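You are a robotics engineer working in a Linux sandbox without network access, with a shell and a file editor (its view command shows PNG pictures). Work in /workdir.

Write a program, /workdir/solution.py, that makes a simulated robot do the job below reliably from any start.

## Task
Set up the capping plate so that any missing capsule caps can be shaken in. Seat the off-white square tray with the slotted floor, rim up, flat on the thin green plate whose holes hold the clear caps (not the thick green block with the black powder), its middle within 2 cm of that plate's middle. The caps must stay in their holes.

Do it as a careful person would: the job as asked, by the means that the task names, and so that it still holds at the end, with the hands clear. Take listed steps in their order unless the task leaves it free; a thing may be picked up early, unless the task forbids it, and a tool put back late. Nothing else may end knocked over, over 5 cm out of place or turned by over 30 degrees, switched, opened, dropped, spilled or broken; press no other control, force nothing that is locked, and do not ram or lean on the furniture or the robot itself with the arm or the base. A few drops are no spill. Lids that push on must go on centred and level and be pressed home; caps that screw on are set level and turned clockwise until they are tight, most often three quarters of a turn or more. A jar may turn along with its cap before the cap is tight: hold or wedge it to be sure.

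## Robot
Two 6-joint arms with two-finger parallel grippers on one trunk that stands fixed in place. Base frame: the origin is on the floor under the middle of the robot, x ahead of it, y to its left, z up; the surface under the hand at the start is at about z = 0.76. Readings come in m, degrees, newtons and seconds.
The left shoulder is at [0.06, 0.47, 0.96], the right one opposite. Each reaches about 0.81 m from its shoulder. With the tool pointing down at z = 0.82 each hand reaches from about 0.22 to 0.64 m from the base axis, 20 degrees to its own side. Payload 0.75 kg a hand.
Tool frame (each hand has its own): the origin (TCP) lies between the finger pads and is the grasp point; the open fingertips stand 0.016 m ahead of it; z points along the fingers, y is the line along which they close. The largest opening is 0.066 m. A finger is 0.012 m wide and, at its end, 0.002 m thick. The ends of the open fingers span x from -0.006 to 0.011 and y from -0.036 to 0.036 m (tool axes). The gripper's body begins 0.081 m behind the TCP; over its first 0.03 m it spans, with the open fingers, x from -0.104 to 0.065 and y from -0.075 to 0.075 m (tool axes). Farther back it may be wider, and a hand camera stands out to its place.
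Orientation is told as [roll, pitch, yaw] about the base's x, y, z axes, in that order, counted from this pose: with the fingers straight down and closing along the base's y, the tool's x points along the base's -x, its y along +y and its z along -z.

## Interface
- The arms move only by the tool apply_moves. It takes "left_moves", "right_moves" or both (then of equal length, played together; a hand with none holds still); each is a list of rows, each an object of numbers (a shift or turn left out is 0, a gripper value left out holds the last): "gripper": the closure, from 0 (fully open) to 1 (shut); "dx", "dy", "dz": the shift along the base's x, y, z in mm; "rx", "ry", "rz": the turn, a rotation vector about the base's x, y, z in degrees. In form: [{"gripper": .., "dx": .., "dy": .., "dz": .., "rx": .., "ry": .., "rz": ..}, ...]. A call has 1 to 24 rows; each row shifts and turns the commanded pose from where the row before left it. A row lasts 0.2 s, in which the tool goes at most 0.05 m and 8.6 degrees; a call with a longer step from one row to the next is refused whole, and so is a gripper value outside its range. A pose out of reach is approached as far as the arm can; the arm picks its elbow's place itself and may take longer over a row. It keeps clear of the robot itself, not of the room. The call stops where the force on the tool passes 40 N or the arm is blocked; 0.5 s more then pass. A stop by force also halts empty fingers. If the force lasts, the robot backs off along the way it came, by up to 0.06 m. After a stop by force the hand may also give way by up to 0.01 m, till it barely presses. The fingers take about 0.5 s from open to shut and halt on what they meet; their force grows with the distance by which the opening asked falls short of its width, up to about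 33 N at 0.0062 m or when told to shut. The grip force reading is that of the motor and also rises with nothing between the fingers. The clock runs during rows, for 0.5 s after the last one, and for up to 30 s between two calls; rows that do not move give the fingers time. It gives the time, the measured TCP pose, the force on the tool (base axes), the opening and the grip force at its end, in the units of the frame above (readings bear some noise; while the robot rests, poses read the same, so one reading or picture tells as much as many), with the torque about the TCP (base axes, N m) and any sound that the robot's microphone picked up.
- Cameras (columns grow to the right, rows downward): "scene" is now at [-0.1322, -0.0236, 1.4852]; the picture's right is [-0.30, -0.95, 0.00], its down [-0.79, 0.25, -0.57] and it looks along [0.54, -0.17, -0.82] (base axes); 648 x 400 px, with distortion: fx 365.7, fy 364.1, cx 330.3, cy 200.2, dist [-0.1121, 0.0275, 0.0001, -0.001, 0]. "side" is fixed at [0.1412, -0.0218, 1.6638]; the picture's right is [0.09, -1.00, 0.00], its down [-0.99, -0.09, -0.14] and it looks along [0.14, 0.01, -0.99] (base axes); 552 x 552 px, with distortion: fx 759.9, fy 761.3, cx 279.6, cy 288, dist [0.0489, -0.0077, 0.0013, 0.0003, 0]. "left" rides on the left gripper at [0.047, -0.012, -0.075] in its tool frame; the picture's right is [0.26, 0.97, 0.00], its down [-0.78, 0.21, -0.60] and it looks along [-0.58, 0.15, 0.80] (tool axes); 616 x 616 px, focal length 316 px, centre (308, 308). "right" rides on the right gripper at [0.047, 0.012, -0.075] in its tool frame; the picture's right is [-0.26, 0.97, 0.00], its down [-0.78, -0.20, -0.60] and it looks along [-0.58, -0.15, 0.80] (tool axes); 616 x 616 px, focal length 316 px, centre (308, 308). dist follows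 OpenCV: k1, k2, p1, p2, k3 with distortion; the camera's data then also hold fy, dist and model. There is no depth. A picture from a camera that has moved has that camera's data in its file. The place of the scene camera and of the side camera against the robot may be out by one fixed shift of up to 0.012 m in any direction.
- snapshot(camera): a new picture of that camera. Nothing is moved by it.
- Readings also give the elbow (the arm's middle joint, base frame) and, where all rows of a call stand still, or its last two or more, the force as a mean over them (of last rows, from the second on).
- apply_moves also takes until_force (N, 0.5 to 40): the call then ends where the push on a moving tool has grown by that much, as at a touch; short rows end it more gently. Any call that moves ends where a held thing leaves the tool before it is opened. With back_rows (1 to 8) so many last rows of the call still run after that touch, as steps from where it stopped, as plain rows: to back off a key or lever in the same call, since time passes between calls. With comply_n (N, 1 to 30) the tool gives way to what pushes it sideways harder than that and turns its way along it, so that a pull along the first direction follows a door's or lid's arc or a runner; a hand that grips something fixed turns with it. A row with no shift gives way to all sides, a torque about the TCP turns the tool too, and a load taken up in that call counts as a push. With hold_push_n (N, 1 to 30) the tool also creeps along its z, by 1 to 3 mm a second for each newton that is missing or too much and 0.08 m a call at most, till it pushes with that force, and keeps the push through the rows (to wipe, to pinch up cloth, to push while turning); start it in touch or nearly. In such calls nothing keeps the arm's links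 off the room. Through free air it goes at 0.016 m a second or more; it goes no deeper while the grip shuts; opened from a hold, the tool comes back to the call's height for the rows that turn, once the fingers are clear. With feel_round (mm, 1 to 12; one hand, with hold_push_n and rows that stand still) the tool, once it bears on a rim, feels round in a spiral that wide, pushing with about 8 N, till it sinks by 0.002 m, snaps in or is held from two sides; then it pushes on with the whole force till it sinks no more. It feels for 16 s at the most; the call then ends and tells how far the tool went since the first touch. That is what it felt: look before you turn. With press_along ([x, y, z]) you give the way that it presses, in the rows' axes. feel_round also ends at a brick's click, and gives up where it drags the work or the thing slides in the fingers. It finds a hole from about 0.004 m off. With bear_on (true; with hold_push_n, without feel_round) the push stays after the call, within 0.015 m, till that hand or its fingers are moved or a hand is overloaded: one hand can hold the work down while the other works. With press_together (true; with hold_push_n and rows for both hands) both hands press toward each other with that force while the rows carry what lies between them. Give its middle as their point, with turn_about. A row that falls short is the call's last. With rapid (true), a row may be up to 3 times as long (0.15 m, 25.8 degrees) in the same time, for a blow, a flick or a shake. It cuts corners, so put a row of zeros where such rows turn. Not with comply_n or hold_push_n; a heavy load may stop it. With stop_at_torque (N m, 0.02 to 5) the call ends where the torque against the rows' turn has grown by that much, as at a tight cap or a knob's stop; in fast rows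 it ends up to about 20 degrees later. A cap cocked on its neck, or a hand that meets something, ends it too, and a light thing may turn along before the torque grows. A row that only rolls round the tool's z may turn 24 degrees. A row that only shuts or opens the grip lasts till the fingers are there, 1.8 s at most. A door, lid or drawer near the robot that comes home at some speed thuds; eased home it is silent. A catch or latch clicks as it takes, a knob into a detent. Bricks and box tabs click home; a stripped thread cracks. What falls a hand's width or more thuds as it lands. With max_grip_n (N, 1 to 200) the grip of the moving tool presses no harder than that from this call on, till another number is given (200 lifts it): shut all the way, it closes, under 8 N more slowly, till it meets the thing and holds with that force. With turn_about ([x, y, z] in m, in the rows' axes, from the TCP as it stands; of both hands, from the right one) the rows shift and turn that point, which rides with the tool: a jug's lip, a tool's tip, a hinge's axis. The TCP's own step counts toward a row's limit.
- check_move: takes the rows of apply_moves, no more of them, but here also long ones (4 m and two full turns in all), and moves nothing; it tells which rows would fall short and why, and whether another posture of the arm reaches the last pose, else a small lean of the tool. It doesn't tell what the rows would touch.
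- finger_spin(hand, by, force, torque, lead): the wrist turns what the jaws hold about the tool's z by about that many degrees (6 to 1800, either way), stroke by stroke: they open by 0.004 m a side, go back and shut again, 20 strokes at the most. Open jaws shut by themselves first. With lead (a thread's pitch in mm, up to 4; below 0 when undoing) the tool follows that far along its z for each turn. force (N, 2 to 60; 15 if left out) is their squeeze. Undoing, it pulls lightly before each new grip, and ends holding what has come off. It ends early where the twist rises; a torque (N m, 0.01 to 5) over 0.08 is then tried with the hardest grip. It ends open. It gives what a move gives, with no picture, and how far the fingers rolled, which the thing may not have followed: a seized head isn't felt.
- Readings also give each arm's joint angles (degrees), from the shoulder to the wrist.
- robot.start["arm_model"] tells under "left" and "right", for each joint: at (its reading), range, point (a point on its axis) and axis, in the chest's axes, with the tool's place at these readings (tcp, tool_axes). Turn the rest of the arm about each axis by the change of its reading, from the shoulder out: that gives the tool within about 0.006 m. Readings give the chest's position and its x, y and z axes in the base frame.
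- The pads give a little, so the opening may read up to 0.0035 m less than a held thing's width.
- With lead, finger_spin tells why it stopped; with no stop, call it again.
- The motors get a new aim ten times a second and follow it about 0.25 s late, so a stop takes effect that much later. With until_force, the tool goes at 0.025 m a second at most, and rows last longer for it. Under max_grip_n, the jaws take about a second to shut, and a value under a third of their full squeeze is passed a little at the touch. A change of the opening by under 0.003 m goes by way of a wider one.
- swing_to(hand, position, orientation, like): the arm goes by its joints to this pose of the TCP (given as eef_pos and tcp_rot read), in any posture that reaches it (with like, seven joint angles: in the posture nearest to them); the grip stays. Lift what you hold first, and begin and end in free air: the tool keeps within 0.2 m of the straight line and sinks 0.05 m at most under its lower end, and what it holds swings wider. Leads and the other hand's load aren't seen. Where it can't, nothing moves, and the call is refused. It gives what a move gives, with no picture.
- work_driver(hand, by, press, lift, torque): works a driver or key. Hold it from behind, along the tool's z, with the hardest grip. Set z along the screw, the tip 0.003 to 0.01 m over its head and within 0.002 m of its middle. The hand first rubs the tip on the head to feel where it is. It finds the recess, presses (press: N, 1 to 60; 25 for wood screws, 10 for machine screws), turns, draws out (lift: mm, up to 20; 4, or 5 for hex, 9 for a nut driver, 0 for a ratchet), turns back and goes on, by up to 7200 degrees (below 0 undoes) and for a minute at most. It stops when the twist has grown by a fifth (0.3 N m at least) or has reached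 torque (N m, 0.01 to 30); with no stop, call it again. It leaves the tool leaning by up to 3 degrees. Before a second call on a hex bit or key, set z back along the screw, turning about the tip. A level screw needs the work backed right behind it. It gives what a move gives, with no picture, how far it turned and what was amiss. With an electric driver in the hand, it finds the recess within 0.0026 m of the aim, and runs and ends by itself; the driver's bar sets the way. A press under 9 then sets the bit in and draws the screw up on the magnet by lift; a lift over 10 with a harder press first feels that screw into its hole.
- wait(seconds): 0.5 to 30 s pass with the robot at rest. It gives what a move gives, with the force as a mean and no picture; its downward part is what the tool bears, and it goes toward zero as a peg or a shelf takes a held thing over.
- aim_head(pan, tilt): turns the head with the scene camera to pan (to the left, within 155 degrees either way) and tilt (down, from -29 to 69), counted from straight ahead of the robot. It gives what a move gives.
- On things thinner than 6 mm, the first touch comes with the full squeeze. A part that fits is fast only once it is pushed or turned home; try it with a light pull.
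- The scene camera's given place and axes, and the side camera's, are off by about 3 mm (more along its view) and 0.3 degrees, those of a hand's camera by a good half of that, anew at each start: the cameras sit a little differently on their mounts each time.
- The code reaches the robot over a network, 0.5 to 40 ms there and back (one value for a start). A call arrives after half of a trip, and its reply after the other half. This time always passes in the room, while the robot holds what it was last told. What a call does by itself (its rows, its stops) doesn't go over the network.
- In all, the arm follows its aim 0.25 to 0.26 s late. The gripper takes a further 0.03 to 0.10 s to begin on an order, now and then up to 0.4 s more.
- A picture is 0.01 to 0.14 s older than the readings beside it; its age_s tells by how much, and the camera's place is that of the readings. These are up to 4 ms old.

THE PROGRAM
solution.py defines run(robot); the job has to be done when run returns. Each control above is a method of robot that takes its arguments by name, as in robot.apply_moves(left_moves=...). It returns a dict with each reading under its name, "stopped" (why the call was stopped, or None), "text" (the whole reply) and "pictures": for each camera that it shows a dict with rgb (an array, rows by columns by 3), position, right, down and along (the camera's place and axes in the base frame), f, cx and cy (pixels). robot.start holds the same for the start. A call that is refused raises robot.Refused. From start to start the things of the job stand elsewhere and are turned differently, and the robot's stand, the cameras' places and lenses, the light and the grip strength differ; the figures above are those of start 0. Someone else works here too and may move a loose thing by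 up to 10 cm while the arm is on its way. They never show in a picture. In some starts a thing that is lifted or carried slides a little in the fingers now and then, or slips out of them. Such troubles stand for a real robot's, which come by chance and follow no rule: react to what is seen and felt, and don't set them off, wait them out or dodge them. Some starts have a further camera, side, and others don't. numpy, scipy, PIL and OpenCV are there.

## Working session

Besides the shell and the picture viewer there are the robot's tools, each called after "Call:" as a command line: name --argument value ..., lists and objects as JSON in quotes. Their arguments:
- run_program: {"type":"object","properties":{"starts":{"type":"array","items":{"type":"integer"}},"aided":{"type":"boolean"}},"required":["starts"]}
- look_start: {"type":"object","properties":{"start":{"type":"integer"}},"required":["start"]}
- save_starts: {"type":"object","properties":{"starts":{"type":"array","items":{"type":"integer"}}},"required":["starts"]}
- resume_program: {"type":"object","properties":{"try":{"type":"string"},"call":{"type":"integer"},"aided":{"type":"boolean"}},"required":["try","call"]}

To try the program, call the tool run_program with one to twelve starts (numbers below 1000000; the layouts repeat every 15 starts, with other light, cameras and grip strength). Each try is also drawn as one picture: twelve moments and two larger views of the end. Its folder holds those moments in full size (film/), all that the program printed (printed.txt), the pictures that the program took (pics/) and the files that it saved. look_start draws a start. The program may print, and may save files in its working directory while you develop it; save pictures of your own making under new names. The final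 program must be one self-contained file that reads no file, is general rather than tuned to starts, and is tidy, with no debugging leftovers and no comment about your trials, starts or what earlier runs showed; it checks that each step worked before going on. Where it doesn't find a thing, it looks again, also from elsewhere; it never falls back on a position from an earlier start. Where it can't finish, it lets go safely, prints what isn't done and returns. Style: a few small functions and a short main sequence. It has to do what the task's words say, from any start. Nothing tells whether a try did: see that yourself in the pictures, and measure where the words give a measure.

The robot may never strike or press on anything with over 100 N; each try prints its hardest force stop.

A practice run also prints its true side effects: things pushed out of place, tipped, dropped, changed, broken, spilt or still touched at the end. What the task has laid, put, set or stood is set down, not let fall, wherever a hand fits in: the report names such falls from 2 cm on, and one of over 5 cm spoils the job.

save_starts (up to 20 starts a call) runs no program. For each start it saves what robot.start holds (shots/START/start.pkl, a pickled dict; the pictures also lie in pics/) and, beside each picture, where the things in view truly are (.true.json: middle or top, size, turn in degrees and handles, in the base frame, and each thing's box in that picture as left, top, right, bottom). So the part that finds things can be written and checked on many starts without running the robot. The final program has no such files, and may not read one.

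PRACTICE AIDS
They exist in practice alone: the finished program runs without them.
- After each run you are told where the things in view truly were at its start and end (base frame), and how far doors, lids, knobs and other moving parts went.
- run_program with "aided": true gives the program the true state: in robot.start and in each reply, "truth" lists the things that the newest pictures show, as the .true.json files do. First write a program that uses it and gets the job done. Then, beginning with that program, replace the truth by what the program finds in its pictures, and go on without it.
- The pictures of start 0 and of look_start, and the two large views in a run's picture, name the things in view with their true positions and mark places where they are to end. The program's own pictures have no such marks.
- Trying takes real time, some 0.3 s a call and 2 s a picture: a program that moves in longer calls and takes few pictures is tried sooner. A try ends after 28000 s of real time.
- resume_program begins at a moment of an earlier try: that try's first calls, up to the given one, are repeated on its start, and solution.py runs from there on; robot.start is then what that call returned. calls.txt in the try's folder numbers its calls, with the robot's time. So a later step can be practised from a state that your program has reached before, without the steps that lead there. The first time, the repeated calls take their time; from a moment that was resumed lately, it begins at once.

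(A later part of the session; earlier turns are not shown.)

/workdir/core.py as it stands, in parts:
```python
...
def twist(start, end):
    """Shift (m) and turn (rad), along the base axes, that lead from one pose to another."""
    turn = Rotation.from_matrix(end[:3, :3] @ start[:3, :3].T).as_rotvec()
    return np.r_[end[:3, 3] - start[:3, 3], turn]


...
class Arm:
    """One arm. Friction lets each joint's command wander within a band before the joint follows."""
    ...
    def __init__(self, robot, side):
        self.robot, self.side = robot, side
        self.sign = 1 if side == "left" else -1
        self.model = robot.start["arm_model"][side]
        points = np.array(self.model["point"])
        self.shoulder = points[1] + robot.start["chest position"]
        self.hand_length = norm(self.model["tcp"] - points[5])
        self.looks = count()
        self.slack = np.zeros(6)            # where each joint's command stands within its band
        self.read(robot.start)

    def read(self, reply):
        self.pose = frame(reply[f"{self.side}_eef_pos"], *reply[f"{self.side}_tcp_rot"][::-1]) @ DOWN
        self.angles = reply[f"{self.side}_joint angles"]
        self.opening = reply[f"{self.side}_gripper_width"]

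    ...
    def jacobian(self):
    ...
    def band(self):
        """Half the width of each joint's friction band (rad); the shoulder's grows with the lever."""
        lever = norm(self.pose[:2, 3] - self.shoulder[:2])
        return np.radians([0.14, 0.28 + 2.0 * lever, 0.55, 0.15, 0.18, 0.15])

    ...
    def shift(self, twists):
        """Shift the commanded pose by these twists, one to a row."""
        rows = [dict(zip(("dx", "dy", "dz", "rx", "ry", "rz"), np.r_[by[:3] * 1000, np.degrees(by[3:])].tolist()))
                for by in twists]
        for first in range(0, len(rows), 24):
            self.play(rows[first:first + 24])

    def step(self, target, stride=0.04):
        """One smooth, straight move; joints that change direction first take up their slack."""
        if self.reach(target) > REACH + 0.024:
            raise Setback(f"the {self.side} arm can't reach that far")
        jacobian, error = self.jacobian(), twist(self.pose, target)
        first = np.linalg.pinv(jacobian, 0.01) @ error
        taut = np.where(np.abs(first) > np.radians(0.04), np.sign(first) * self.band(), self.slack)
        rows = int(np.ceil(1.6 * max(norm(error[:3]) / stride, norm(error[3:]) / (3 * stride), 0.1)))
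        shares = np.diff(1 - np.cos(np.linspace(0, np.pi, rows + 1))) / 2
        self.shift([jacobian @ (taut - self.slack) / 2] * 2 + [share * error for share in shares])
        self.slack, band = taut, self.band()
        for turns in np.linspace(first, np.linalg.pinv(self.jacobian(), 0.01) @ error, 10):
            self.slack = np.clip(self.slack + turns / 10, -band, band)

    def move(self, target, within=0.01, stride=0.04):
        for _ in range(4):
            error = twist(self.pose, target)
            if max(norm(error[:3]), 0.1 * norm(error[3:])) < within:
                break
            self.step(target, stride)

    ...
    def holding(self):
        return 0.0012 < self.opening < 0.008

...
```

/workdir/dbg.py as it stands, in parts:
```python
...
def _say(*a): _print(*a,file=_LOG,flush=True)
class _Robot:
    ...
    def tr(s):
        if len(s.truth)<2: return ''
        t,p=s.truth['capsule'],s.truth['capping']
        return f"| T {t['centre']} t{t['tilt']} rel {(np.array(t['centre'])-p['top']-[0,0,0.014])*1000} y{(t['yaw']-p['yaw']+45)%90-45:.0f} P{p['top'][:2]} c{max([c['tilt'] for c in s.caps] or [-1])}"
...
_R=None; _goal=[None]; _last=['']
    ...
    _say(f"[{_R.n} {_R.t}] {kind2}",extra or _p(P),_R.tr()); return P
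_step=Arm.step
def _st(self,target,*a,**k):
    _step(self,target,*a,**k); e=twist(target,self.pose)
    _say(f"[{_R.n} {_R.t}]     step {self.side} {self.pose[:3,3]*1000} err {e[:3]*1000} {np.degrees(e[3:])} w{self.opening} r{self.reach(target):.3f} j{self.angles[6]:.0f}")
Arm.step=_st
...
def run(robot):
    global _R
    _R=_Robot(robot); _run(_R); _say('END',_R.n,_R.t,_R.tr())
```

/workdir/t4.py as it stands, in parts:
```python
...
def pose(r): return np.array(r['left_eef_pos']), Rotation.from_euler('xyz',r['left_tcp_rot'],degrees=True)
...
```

```bash
cd /workdir; cut -c1-200 runs/010_start19/log.txt | sed 's/\[(.tray., \([0-9]*\), \([0-9]*\))\]/(\1,\2)/'; echo; cut -c1-200 runs/010_start18/log.txt | tail -22
```

```text
[1 3.0]     step right [ 331.5 -317.7 1011.5] err [ 1.5  2.3 11.5] [ 0.3 -0.9 -0.1] w0.0662 r0.391 j50
[2 5.0]     step left [ 328.7  318.7 1001.3] err [-1.3 -1.3  1.3] [ 0.7 -0.2 -0.1] w0.066 r0.391 j50
[4 6.1] survey ('[379.8 180.1 776.6] y-164.0 t0.5', '[354.  -40.5 772. ] y-168.2 t0.0') | T [0.381, 0.181, 0.774] t0 rel [ 31. 220. -12.] y4 P[0.35, -0.039] c0
[6 10.1]     step left [333.9 248.9 876.4] err [-1.1  3.4 -1.6] [0.6 0.6 0.4] w0.066 r0.374 j55
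[7 10.1] tray(75,21) [378.  181.8 768.8] y18.6 t3.8 | T [0.381, 0.181, 0.774] t0 rel [ 31. 220. -12.] y4 P[0.35, -0.039] c0
[8 12.1]     step left [358.2 252.2 832.6] err [ 0.8 -3.   2.2] [-0.3 -0.4 -0.3] w0.066 r0.378 j49
[9 13.5]     step left [355.9 259.2 828.3] err [-1.5  4.  -2.1] [ 0.2  0.2 -0. ] w0.066 r0.378 j49
[10 14.6]     step left [359.5 253.2 831.6] err [ 2.1 -2.   1.2] [-0.2 -0.1 -0.1] w0.066 r0.378 j49
[11 15.8]     step left [356.6 256.1 830.5] err [-0.8  0.9  0.1] [ 0.  -0.1 -0. ] w0.066 r0.378 j50
[12 15.8] tray(55,13) [382.9 182.5 770.6] y18.9 t3.0 | T [0.381, 0.181, 0.774] t0 rel [ 31. 220. -12.] y4 P[0.35, -0.039] c0
[14 18.9]     step left [360.2 254.  804.2] err [ 0.4 -0.7  0.5] [0.3 0.2 0.1] w0.0279 r0.373 j50
[15 20.3]     step left [358.6 253.6 791.5] err [-0.7 -0.7 -0.3] [-0.1 -0.2  0.3] w0.0279 r0.372 j50
[16 21.4] pick_up ('left', 'lean', 0, 0.0021, array([-4.6,  0.2, -1.3]), array([-1.7,  1.9,  2.9])) | T [0.381, 0.178, 0.774] t0 rel [ 31. 217. -12.] y4 P[0.35, -0.039] c0
[17 23.0]     step left [361.3 251.7 824.4] err [ 3.2 -1.8 -1.7] [ 0.1 -0.1 -0.2] w0.0021 r0.375 j50
[17 23.0] carry [384.6 181.7 770. ] y16.0 t0.0 | T [0.385, 0.177, 0.807] t1 rel [ 35. 216.  21.] y4 P[0.35, -0.039] c0
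[18 24.4]     step left [354.7 222.5 825.9] err [0.5 3.  1.1] [-0.1 -0.   0.3] w0.0021 r0.393 j54
[19 25.7]     step left [346.1 186.2 823.9] err [-0.9 -1.  -1.4] [ 0.2  0.1 -0.1] w0.0021 r0.409 j58
[20 27.1]     step left [342.1 155.4 825.9] err [2.2 0.5 0.2] [ 0.2 -0.1 -0.1] w0.0021 r0.427 j61
[21 28.4]     step left [330.6 122.1 826.4] err [-2.2 -0.5  0.3] [-0.2 -0.   0.4] w0.0021 r0.448 j64
[21 28.4] carry [354.   49.5 772. ] y11.8 t0.0 | T [0.35, 0.045, 0.808] t1 rel [ 0. 84. 22.] y0 P[0.35, -0.039] c0
[23 34.5]     step right [ 310.  -144.1  977.3] err [ 0.6 -5.4  2.6] [0.5 1.3 0.5] w0.0662 r0.386 j-24
[24 34.5] plate[('tray', 99, 28), ('plate', 54, 16)] [349.9 -46.5 764. ] y17.2 t4.4 | T [0.35, 0.043, 0.808] t1 rel [ 0. 82. 22.] y0 P[0.35, -0.039] c0
[25 36.3]     step left [332.   92.7 824.3] err [ 0.7  0.4 -2. ] [ 0.2  0.3 -0.4] w0.0021 r0.470 j66
[26 37.7]     step left [332.1  63.1 826.4] err [0.  0.7 0.2] [-0.1 -0.1 -0.3] w0.0021 r0.495 j68
[27 39.1]     step left [334.9  32.6 824.7] err [ 2.1  0.  -1.4] [ 0.2 -0.5  0.4] w0.0021 r0.521 j71
[27 39.1] carry [354.  -40.5 772. ] y11.8 t0.0 | T [0.355, -0.045, 0.805] t2 rel [ 5. -6. 19.] y1 P[0.35, -0.039] c0
[28 39.1] tray(100,26) OFF [ 5.1 -4.3 20.1] y1.5 t1.2 | T [0.355, -0.045, 0.805] t2 rel [ 5. -6. 19.] y1 P[0.35, -0.039] c0
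[29 40.9]     step left [329.9  38.4 822.1] err [-1.1 -0.6 -0.1] [0.3 0.6 0.3] w0.0021 r0.512 j69
[30 40.9] tray(100,33) OFF [-2.7  0.1 17. ] y0.2 t0.8 | T [0.348, -0.04, 0.803] t1 rel [-2. -1. 17.] y0 P[0.35, -0.039] c0
[31 42.5]     step left [331.6  40.  814.2] err [0.4 1.1 1. ] [-0.1  0.2 -0.4] w0.0021 r0.511 j68
[32 42.5] tray(100,31) OFF [-1.6  1.1  9.8] y-0.6 t0.3 | T [0.349, -0.038, 0.796] t0 rel [-1.  1. 10.] y-1 P[0.35, -0.039] c0
[33 44.1]     step left [332.   38.2 812.8] err [ 0.3 -0.9 -0.4] [-0.3 -0.5 -0. ] w0.0021 r0.511 j69
[34 44.1] tray(100,32) OFF [-0.2 -1.   9. ] y0.0 t0.5 | T [0.35, -0.04, 0.795] t1 rel [ 0. -1.  9.] y0 P[0.35, -0.039] c0
[35 45.7]     step left [331.2  38.4 813.5] err [-0.7 -1.1  0.1] [-0.3  0.1 -0. ] w0.0021 r0.511 j68
[36 45.7] tray(100,32) OFF [-1.3 -0.7  9. ] y-0.1 t0.4 | T [0.349, -0.04, 0.795] t1 rel [-1. -1.  9.] y-1 P[0.35, -0.039] c0
[37 47.4]     step left [332.7  40.  814.2] err [0.9 0.7 0.3] [0.5 0.1 0.6] w0.0021 r0.511 j69
[38 47.4] tray(100,32) OFF [1.  2.  8.5] y0.6 t0.6 | T [0.351, -0.038, 0.795] t1 rel [1. 1. 9.] y0 P[0.35, -0.039] c0
[39 49.0]     step left [331.   40.8 813.4] err [-0.9  1.8 -0.6] [-0.   0.1 -0.2] w0.0021 r0.511 j68
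[40 49.0] tray(100,31) OFF [-2.   1.3  8.5] y-0.3 t0.1 | T [0.348, -0.038, 0.795] t1 rel [-2.  1.  9.] y-1 P[0.35, -0.039] c0
[41 50.6]     step left [333.1  38.3 814.7] err [ 1.1 -1.4  0.9] [-0.3 -0.3 -0.1] w0.0021 r0.511 j68
[42 50.6] tray(100,32) OFF [ 0.7 -0.7 10.5] y-0.0 t0.4 | T [0.351, -0.04, 0.796] t1 rel [ 1. -1. 10.] y0 P[0.35, -0.039] c0
[43 52.3]     step left [330.   41.7 811.6] err [-1.9  2.2 -2.2] [0.5 0.5 0.5] w0.0021 r0.511 j69
[44 52.3] tray(100,33) OFF [-2.1  2.7  5.8] y0.4 t0.6 | T [0.348, -0.036, 0.792] t1 rel [-2.  3.  6.] y0 P[0.35, -0.039] c0
[45 53.9]     step left [335.   35.3 817.9] err [ 2.9 -4.2  4.1] [-0.7 -0.4 -0.4] w0.0021 r0.511 j68
[46 53.9] tray(100,32) OFF [ 2.3 -3.6 14.5] y-0.3 t0.8 | T [0.352, -0.044, 0.8] t1 rel [ 2. -5. 14.] y-1 P[0.35, -0.039] c0
[47 55.5]     step left [330.1  42.  818.8] err [-1.9  2.5 -3.9] [0.4 0.2 0.1] w0.0021 r0.512 j68
[48 55.5] tray(100,33) OFF [-2.7  3.4 13.3] y-0.0 t0.4 | T [0.348, -0.036, 0.8] t1 rel [-2.  3. 14.] y0 P[0.35, -0.039] c0
[49 57.2]     step left [331.4  37.  814.7] err [-0.1 -2.1  1. ] [ 0.1  0.2 -0. ] w0.0021 r0.511 j69
[50 57.2] tray(100,33) OFF [-0.6 -1.7  9.8] y0.1 t0.2 | T [0.349, -0.041, 0.796] t1 rel [-1. -2. 10.] y0 P[0.35, -0.039] c0
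[51 58.8]     step left [331.5  39.7 814.2] err [0.  0.5 0.4] [0.1 0.  0.1] w0.0021 r0.511 j69
[52 58.8] tray(100,32) OFF [-1.   0.9  9.1] y0.0 t0.2 | T [0.349, -0.039, 0.795] t1 rel [-1.  0.  9.] y0 P[0.35, -0.039] c0
[53 60.4]     step left [331.1  42.  808.6] err [-0.6  2.9 -1.2] [ 0.  -0.2 -0.1] w0.0021 r0.511 j68
[54 60.4] tray(100,32) OFF [-1.4  2.6  4. ] y-0.2 t0.4 | T [0.349, -0.036, 0.79] t1 rel [-1.  3.  4.] y-1 P[0.35, -0.039] c0
[55 62.1]     step left [332.2  38.2 814.3] err [ 0.  -1.3  0.7] [-0.4 -0.   0. ] w0.0021 r0.511 j69
[56 62.1] tray(100,32) OFF [ 0.1 -0.7 10.2] y0.2 t0.5 | T [0.35, -0.04, 0.796] t1 rel [ 0. -1. 10.] y0 P[0.35, -0.039] c0
[57 63.7]     step left [331.8  40.  810.2] err [0.2 0.9 0.4] [0.3 0.1 0.1] w0.0021 r0.511 j69
[58 63.7] tray(100,33) OFF [-0.4  0.9  5.4] y0.1 t0.3 | T [0.35, -0.038, 0.792] t1 rel [0. 1. 6.] y0 P[0.35, -0.039] c0
[59 65.4]     step left [332.1  37.9 806.4] err [ 0.5 -1.3  3.1] [-0.1 -0.2 -0.1] w0.0021 r0.510 j68
[60 65.4] tray(100,33) OFF [ 0.1 -1.4  2.7] y-0.1 t0.7 | T [0.35, -0.04, 0.789] t1 rel [0. 0. 3.] y-1 P[0.35, -0.04] c0
[63 70.1]     step left [336.1  32.6 866.5] err [ 3.5 -4.2 -0.1] [ 0.  -0.1  0. ] w0.0274 r0.520 j69
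[64 73.7]     step left [ 333.5  315.3 1013.2] err [ 3.5 -4.7 13.2] [-1.6 -0.4 -0.3] w0.0274 r0.391 j48
[65 73.7] tray(100,37) OFF [ 0.6 -1.7  2.5] y0.1 t0.5 | T [0.35, -0.041, 0.788] t0 rel [0. 0. 2.] y0 P[0.35, -0.041] c0
[65 73.7] seat (2, 'OFF [ 0.6 -1.7  2.5] y0.1 t0.5') | T [0.35, -0.041, 0.788] t0 rel [0. 0. 2.] y0 P[0.35, -0.041] c0
PRINT [65 73.7] seat (2, 'OFF [ 0.6 -1.7  2.5] y0.1 t0.5') | T [0.35, -0.041, 0.788] t0 rel [0. 0. 2.] y0 P[0.35, -0.041] c0
[66 79.3]     step right [ 327.4 -323.5 1005.9] err [-2.6 -3.5  5.9] [-1.8 -0.6  0.8] w0.0662 r0.391 j50
[68 80.3] survey ('[349.  -41.8 790.9] y-168.4 t0.3', '[354.  -40.5 772. ] y-168.2 t0.0') | T [0.35, -0.041, 0.788] t0 rel [0. 0. 2.] y0 P[0.35, -0.041] c0
[68 80.3] green_around 0.0 | T [0.35, -0.041, 0.788] t0 rel [0. 0. 2.] y0 P[0.35, -0.041] c0
PRINT The tray is seated on the capping plate.
END 68 80.3 | T [0.35, -0.041, 0.788] t0 rel [0. 0. 2.] y0 P[0.35, -0.041] c0

[23 34.0]     step left [362.2   9.8 822.2] err [ 0.9 -0.  -0.7] [ 0.   0.3 -0.2] w0.0021 r0.550 j33
[24 35.4]     step left [360.8 -19.6 822.3] err [-0.   0.6 -0.8] [-0.1 -0.3  0.2] w0.0021 r0.575 j35
[24 35.4] carry [329.6 -83.8 772. ] y-23.6 t0.0 | T [0.328, -0.083, 0.81] t1 rel [ 1.  4. 24.] y0 P[0.327, -0.087] c0
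[25 35.4] tray[('tray', 100, 34)] OFF [ 1.1  5.5 23.6] y-0.7 t1.0 | T [0.328, -0.083, 0.81] t1 rel [ 1.  4. 24.] y0 P[0.327, -0.087] c0
[26 37.0]     step left [357.9 -22.8 813.5] err [-1.3  1.7 -2.1] [ 0.8  0.2 -0.2] w0.0021 r0.573 j36
[27 37.0] tray[('tray', 100, 34)] OFF [-1.2  1.5 14.8] y-0.3 t0.9 | T [0.326, -0.086, 0.801] t1 rel [-1.  1. 15.] y0 P[0.327, -0.087] c0
[28 38.6]     step left [360.6 -25.7 808.2] err [ 1.5 -1.9  1.5] [-0.4 -0.2  0.2] w0.0021 r0.572 j36
[29 38.6] tray[('tray', 100, 34)] OFF [ 2.1 -1.9 11. ] y0.3 t0.5 | T [0.329, -0.089, 0.797] t1 rel [ 2. -2. 11.] y1 P[0.327, -0.087] c0
[30 40.1]     step left [358.3 -23.6 804.5] err [-0.7  0.5 -2. ] [-0.1  0.3  0.1] w0.0021 r0.572 j36
[31 40.1] tray[('tray', 100, 35)] OFF [-0.3 -0.5  7.3] y0.1 t0.4 | T [0.326, -0.087, 0.793] t1 rel [-1.  0.  7.] y1 P[0.327, -0.087] c0
[32 41.6]     step left [358.7 -24.  799.9] err [-0.2 -0.6  3.2] [-0.4 -0.1 -0.1] w0.0021 r0.571 j36
[33 41.6] tray[('tray', 100, 35)] OFF [-0.2 -0.3  2.7] y-0.1 t0.6 | T [0.327, -0.087, 0.789] t1 rel [0. 0. 3.] y0 P[0.327, -0.087] c2
[36 46.1]     step left [362.7 -30.8 863.9] err [ 2.8 -5.6  1.4] [-0.3 -0.3  0.2] w0.0283 r0.579 j36
[37 50.2]     step left [ 335.4  314.6 1021.4] err [ 5.4 -5.4 21.4] [-0.2 -1.6 -0.1] w0.0283 r0.391 j50
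[38 50.2] tray[('tray', 100, 37)] OFF [-0.2 -0.1  0.2] y-0.3 t1.0 | T [0.326, -0.088, 0.787] t0 rel [-1. -1.  1.] y0 P[0.327, -0.087] c7
[38 50.2] seat (2, 'OFF [-0.2 -0.1  0.2] y-0.3 t1.0') | T [0.326, -0.088, 0.787] t0 rel [-1. -1.  1.] y0 P[0.327, -0.087] c7
PRINT [38 50.2] seat (2, 'OFF [-0.2 -0.1  0.2] y-0.3 t1.0') | T [0.326, -0.088, 0.787] t0 rel [-1. -1.  1.] y0 P[0.327, -0.087] c7
[39 55.8]     step right [ 331.  -317.7 1014.2] err [ 1.   2.3 14.2] [-2.1 -1.8  1.3] w0.0657 r0.391 j50
[41 56.9] survey ('[327.5 -83.9 784.3] y-114.1 t0.6', '[329.6 -83.8 772. ] y-113.6 t0.0') | T [0.326, -0.088, 0.787] t0 rel [-1. -1.  1.] y0 P[0.327, -0.087] c7
[41 56.9] green_around 0.0 | T [0.326, -0.088, 0.787] t0 rel [-1. -1.  1.] y0 P[0.327, -0.087] c7
PRINT The tray is seated on the capping plate.
END 41 56.9 | T [0.326, -0.088, 0.787] t0 rel [-1. -1.  1.] y0 P[0.327, -0.087] c7
```

View /workdir/runs/010_start15/film.png

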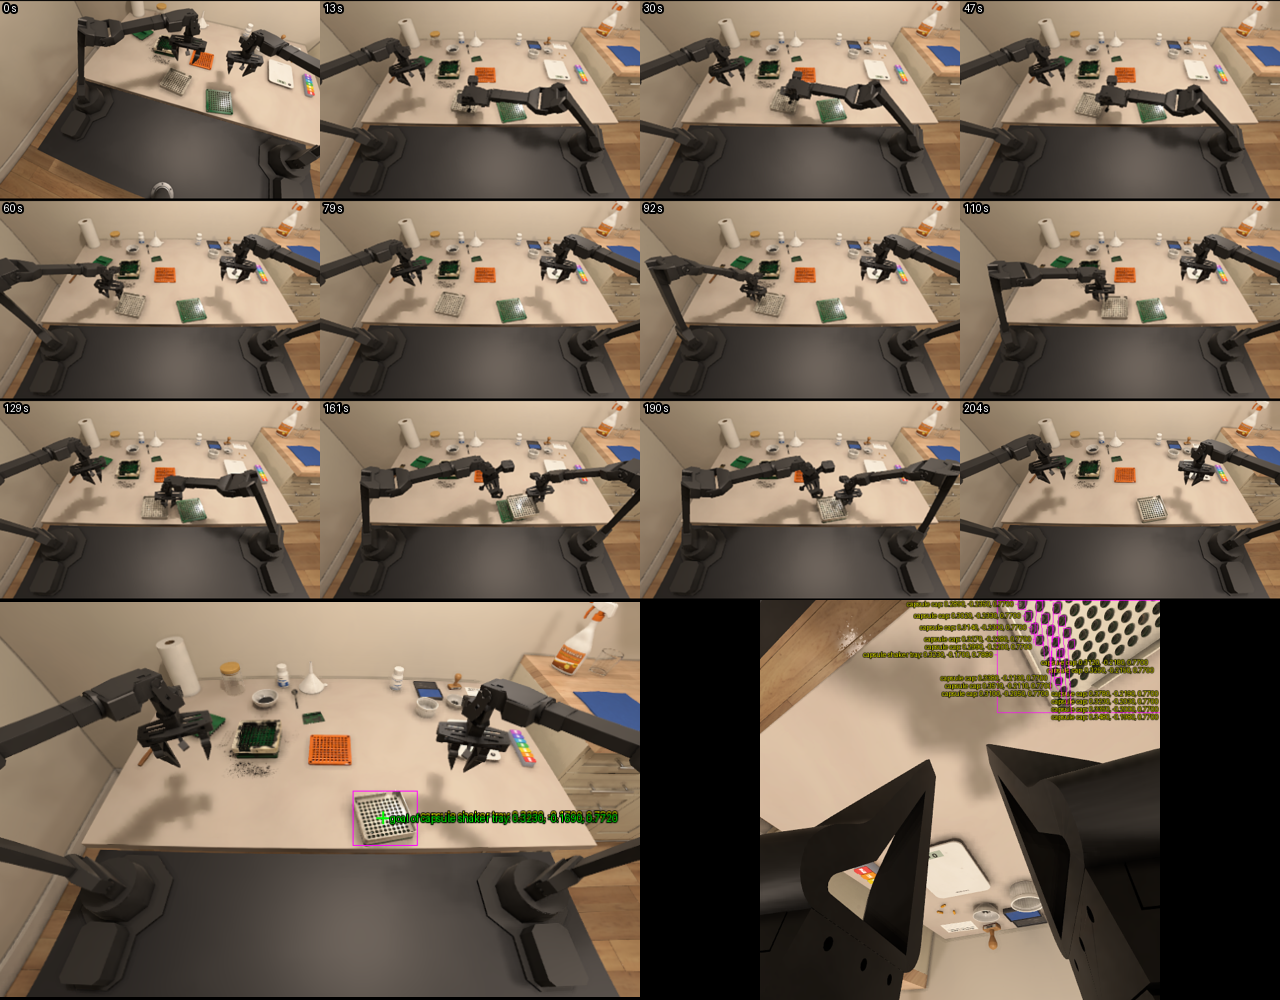

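```bash
cd /workdir; cut -c1-185 runs/010_start15/log.txt | sed 's/\[(.tray., \([0-9]*\), \([0-9]*\))\]/(\1,\2)/' | sed -n '1,62p' | grep -v TEXT; grep TEXT runs/010_start*/log.txt | cut -d' ' -f6- | sort | uniq -c | sort -rn | head
```

```text
[1 2.5]     step right [ 331.7 -319.7 1008.2] err [1.7 0.3 8.2] [ 0.5 -0.8  0.1] w0.0659 r0.391 j49
[2 5.5]     step left [ 329.3  321.3 1011.1] err [-0.7  1.3 11.1] [-0.3 -0.4  0.4] w0.066 r0.391 j49
[4 6.7] survey ('[372.  106.2 778. ] y-100.4 t0.4', '[ 321.7 -170.   772. ] y-169.7 t0.0') | T [0.377, 0.106, 0.774] t0 rel [ 54. 275. -12.] y-20 P[0.323, -0.169] c0
[6 12.6]     step right [302.9  42.  852.4] err [  1.5  -3.1 -11.1] [-1.2  0.4  0.1] w0.0659 r0.563 j86
[7 13.8]     step right [302.7  47.9 865.9] err [1.3 2.8 2.4] [ 0.3 -0.1 -0.2] w0.0659 r0.563 j87
[8 13.8] tray(78,19) [377.8 106.  769.6] y-14.8 t3.7 | T [0.377, 0.106, 0.774] t0 rel [ 54. 275. -12.] y-20 P[0.323, -0.169] c0
[9 15.8]     step right [337.9  32.3 822.1] err [-2.4 -2.7 -5.5] [-0.6  0.2 -0.2] w0.0659 r0.559 j89
[10 17.0]     step right [341.5  37.8 831.4] err [1.2 2.8 3.8] [ 0.6 -0.1  0.1] w0.0659 r0.559 j88
[11 18.1]     step right [340.6  34.3 828.1] err [ 0.3 -0.7  0.5] [ 0.  -0.2  0. ] w0.0659 r0.559 j89
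[12 18.1] tray(55,5) [380.8 106.3 771.3] y-15.0 t3.7 | T [0.377, 0.106, 0.774] t0 rel [ 54. 275. -12.] y-20 P[0.323, -0.169] c0
[14 21.5]     step right [351.2  32.8 799.6] err [-0.4 -1.7 -2.9] [-0.2  0.4 -0. ] w0.0281 r0.560 j88
[15 22.6]     step right [352.5  37.9 807.2] err [0.9 3.4 4.7] [ 0.5 -0.2  0. ] w0.0281 r0.560 j88
[16 23.8]     step right [350.4  32.4 800.1] err [-1.2 -2.1 -2.4] [-0.4  0.  -0.1] w0.0281 r0.560 j89
[17 24.9]     step right [351.7  35.1 799.7] err [ 0.1  0.6 -2.8] [-0.2 -0.1 -0.1] w0.0281 r0.560 j89
[18 26.3]     step right [353.8  31.4 789.7] err [-1.6 -2.8 -1.4] [-0.4  0.3 -0.2] w0.0281 r0.561 j89
[19 27.5]     step right [356.7  35.5 791.7] err [1.3 1.3 0.6] [ 0.3 -0.1  0.5] w0.0281 r0.561 j88
[20 28.6] pick_up ('right', 'lean', -20, 0.0021, array([-2.2, -0.7, -2.9]), array([ 3.3,  0.8, -4.7])) | T [0.377, 0.109, 0.774] t0 rel [ 54. 278. -12.] y-19 P[0.323, -0.169] c0
[21 30.2]     step right [359.4  40.7 831.8] err [1.6 3.9 4.4] [ 0.3  0.  -0.6] w0.0001 r0.564 j87
   STOP 22 stopped in row 3 (right hand): the held thing left the tool; the commanded pose is now the measured one
PRINT STOP 22 stopped in row 3 (right hand): the held thing left the tool; the commanded pose is now the measured 
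PRINT Looking again: the right hand was stopped: stopped in row 3 (right hand): the held thing left the tool; the commanded pose is now the measured one
[25 35.3]     step right [361.6  44.6 892.7] err [2.6 5.5 1.3] [ 0.1 -0.  -0.2] w0.028 r0.576 j83
[26 39.5]     step right [ 333.2 -316.9 1020.9] err [ 3.2  3.1 20.9] [ 1.9 -0.2 -1.2] w0.028 r0.391 j49
[28 40.5] survey ('[375.  109.3 777.6] y-102.9 t0.4', '[ 321.8 -170.   772. ] y-169.7 t0.0') | T [0.38, 0.109, 0.774] t0 rel [ 57. 278. -12.] y-23 P[0.323, -0.169] c0
[30 46.9]     step right [302.6  49.2 853.3] err [  1.1  -2.3 -10.2] [-1.   0.6 -0. ] w0.0658 r0.572 j88
[31 48.1]     step right [300.7  52.2 866. ] err [-0.8  0.7  2.5] [-0.  -0.2 -0.1] w0.0658 r0.572 j89
[32 48.1] tray(31,4) [363.6 198.  773.8] y-17.5 t3.4 | T [0.354, 0.196, 0.774] t0 rel [ 31. 365. -12.] y-23 P[0.323, -0.169] c0
PRINT Looking again: the tray has been moved
[33 53.0]     step right [ 335.2 -314.7 1020.6] err [ 5.2  5.3 20.6] [ 1.7 -0.2 -1.2] w0.0658 r0.391 j50
[35 54.1] survey ('[350.3 196.6 777.1] y-103.0 t0.2', '[ 321.7 -170.   772. ] y-169.7 t0.0') | T [0.354, 0.196, 0.774] t0 rel [ 31. 365. -12.] y-23 P[0.323, -0.169] c0
[37 60.4]     step left [342.7 276.1 873.6] err [ 0.  -2.3 -4.4] [0.9 0.8 0.4] w0.066 r0.361 j22
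[38 60.4] tray(76,25) [353.3 207.  762.8] y-12.9 t2.5 | T [0.354, 0.196, 0.774] t0 rel [ 31. 365. -12.] y-23 P[0.323, -0.169] c0
[39 62.4]     step left [373.5 276.9 830.3] err [ 2.4 -0.6  1.8] [-0.3 -0.  -0.2] w0.066 r0.379 j20
[40 63.6]     step left [371.1 277.7 827.2] err [ 0.   0.2 -1.3] [ 0.3 -0.1 -0.2] w0.066 r0.379 j21
[41 63.6] tray(49,11) [353.4 204.3 763.5] y-13.1 t2.2 | T [0.354, 0.196, 0.774] t0 rel [ 31. 365. -12.] y-23 P[0.323, -0.169] c0
[43 66.8]     step left [369.9 275.4 801.1] err [-0.9 -0.6  0.1] [-0.1  0.2  0.1] w0.028 r0.374 j21
[44 68.1]     step left [370.7 277.9 788.7] err [ 0.   1.4 -0.3] [-0. -0.  0.] w0.028 r0.372 j21
[45 69.3] pick_up ('left', 'lean', 0, 0.0021, array([-1.3,  4.8, -4. ]), array([ 2.2,  0.3, -0.2])) | T [0.355, 0.201, 0.774] t0 rel [ 32. 370. -12.] y-23 P[0.323, -0.169] c0
[46 70.8]     step left [376.1 275.  824.7] err [ 5.3 -3.2  0.4] [-0.2 -0.4  0.1] w0.0003 r0.376 j22
   STOP 47 stopped in row 3 (left hand): the held thing left the tool; the commanded pose is now the measured one
PRINT STOP 47 stopped in row 3 (left hand): the held thing left the tool; the commanded pose is now the measured o
PRINT Looking again: the left hand was stopped: stopped in row 3 (left hand): the held thing left the tool; the commanded pose is now the measured one
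[50 76.0]     step left [377.1 272.6 882.9] err [ 1.9 -2.6 -2.2] [-0.1  0.1  0.3] w0.0281 r0.394 j21
[51 78.5]     step left [ 329.2  320.9 1001.3] err [-0.8  0.9  1.3] [ 0.9  0.3 -0.1] w0.0281 r0.391 j49
[53 79.6] survey ('[355.8 200.8 778.2] y-102.7 t0.3', '[ 321.8 -170.   772. ] y-169.7 t0.0') | T [0.36, 0.201, 0.774] t0 rel [ 37. 370. -12.] y-22 P[0.323, -0.169] c0
[55 87.0]     step left [346.2 284.4 873.3] err [-2.3  1.5 -4.7] [0.9 0.6 0.2] w0.0659 r0.363 j21
[56 87.0] tray(72,21) [359.2 211.3 762.9] y-12.5 t2.6 | T [0.36, 0.201, 0.774] t0 rel [ 37. 370. -12.] y-22 P[0.323, -0.169] c0
[57 89.0]     step left [379.1 281.  829.5] err [ 2.5 -0.8  0.9] [-0.1 -0.4 -0.3] w0.0659 r0.382 j20
[58 89.0] tray(51,12) [359.6 208.8 763.3] y-12.8 t2.1 | T [0.36, 0.201, 0.774] t0 rel [ 37. 370. -12.] y-22 P[0.323, -0.169] c0
[60 92.4]     step left [374.1 281.1 800.2] err [-2.5  0.4 -0.5] [0.  0.3 0.2] w0.0278 r0.376 j20
[61 93.7]     step left [375.9 282.4 787.7] err [-0.6  1.3 -1. ] [ 0.2  0.1 -0.1] w0.0278 r0.375 j20
[62 94.9] pick_up ('left', 'lean', 0, 0.0022, array([-1.5,  4.8, -4.5]), array([ 2. ,  0.3, -0.1])) | T [0.361, 0.206, 0.774] t0 rel [ 38. 375. -12.] y-23 P[0.323, -0.169] c0
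[63 96.4]     step left [379.4 280.9 822.1] err [ 3.2 -1.9 -1. ] [-0.3 -0.2  0.2] w0.0022 r0.379 j20
[63 96.4] carry [361.4 203.1 770. ] y-12.7 t0.0 | T [0.364, 0.204, 0.808] t1 rel [ 41. 373.  22.] y-23 P[0.323, -0.169] c0
[64 98.0]     step left [368.5 243.  821.4] err [-0.6  0.4 -1. ] [ 0.   0.3 -0.1] w0.0022 r0.394 j28
[65 99.5]     step left [359.4 203.7 822.7] err [ 0.7 -0.4  0. ] [ 0.2 -0.2 -0.2] w0.0022 r0.410 j37
[66 101.1]     step left [348.5 165.8 823.2] err [0.2 0.4 0.3] [-0.  -0.   0.1] w0.0022 r0.429 j45
[67 102.7]     step left [338.8 127.2 822.3] err [ 0.9  0.8 -0.8] [-0.   0.1 -0. ] w0.0022 r0.452 j52
[67 102.7] carry [340.  45. 770.] y0.0 t0.0 | T [0.338, 0.047, 0.808] t1 rel [ 15. 216.  22.] y-10 P[0.323, -0.169] c0
[68 104.2]     step left [336.3 128.  796.4] err [-2.5  0.8 -0.7] [ 0.5 -0.   0.1] w0.0022 r0.449 j53
[69 105.4]     step left [336.6 127.5 788.3] err [ 0.3 -0.5  1.2] [-0.1 -0.1 -0.1] w0.0022 r0.448 j53
[72 110.3]     step left [341.  122.7 849.8] err [ 4.2 -5.1  2.2] [-0.5 -0.4  0.4] w0.028 r0.455 j53
```

```bash
cd /workdir; cat > p4.py <<'E'
s=open('core.py').read()
def rep(a,b):
    global s
    assert s.count(a)==1,(s.count(a),a)
    s=s.replace(a,b)
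def between(a,b,new):
    global s
    i=s.index(a); j=s.index(b,i) if b else len(s)
    s=s[:i]+new+s[j:]
rep('''        self.read(robot.start)
''','''        self.friction = np.ones(6)          # scale of each band, learned from how the joint turns round
        self.read(robot.start)
''')
rep("return np.radians([0.14, 0.28 + 2.0 * lever, 0.55, 0.15, 0.18, 0.15])","return self.friction * np.radians([0.13, 0.25 + 1.9 * lever, 0.5, 0.15, 0.16, 0.15])")
between("        jacobian, error = self.jacobian(), twist(self.pose, target)","    def move(self, target",'''        jacobian, error, band = self.jacobian(), twist(self.pose, target), self.band()
        first = np.linalg.pinv(jacobian, 0.01) @ error
        taut = np.where(np.abs(first) > np.radians(0.04), np.sign(first) * band, self.slack)
        rows = int(np.ceil(1.6 * max(norm(error[:3]) / stride, norm(error[3:]) / (3 * stride), 0.1)))
        shares = np.diff(1 - np.cos(np.linspace(0, np.pi, rows + 1))) / 2
        self.shift([jacobian @ (taut - self.slack) / 2] * 2 + [share * error for share in shares])
        to_joints = np.linalg.pinv(self.jacobian(), 0.01)
        if norm(error[:3]) < 0.045:
            overshoot = to_joints @ twist(target, self.pose) * (taut - self.slack) / (2 * band) ** 2
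            self.friction = np.clip(self.friction * (1 - np.clip(0.4 * overshoot, -0.1, 0.2)), 0.4, 1.3)
        self.slack = taut
        for turns in np.linspace(first, to_joints @ error, 10):
            self.slack = np.clip(self.slack + turns / 10, -self.band(), self.band())

''')
open('core.py','w').write(s)

s=open('dbg.py').read()
rep('''    _step(self,target,*a,**k); e=twist(target,self.pose)
''','''    s0,b0,e0=self.slack.copy(),self.band(),twist(self.pose,target); f0=np.linalg.pinv(self.jacobian(),0.01)@e0; fr=self.friction.copy()
    _step(self,target,*a,**k); e=twist(target,self.pose)
    _D.append((self.side,norm(e0[:3]),norm(self.pose[:2,3]-self.shoulder[:2]),self.holding(),fr,*np.degrees([s0,b0,f0,np.linalg.pinv(self.jacobian(),0.01)@e])))
''')
rep("_step=Arm.step\n","_step=Arm.step; _D=[]\n")
rep("_say('END',_R.n,_R.t,_R.tr())","_say('END',_R.n,_R.t,_R.tr()); import pickle; pickle.dump(_D,open('steps.pkl','wb'))")
open('dbg.py','w').write(s)
E
python3 p4.py; cat core.py dbg.py > solution.py; python3 -c "import solution"; rm -f log.txt
```

```text
(no output)
```

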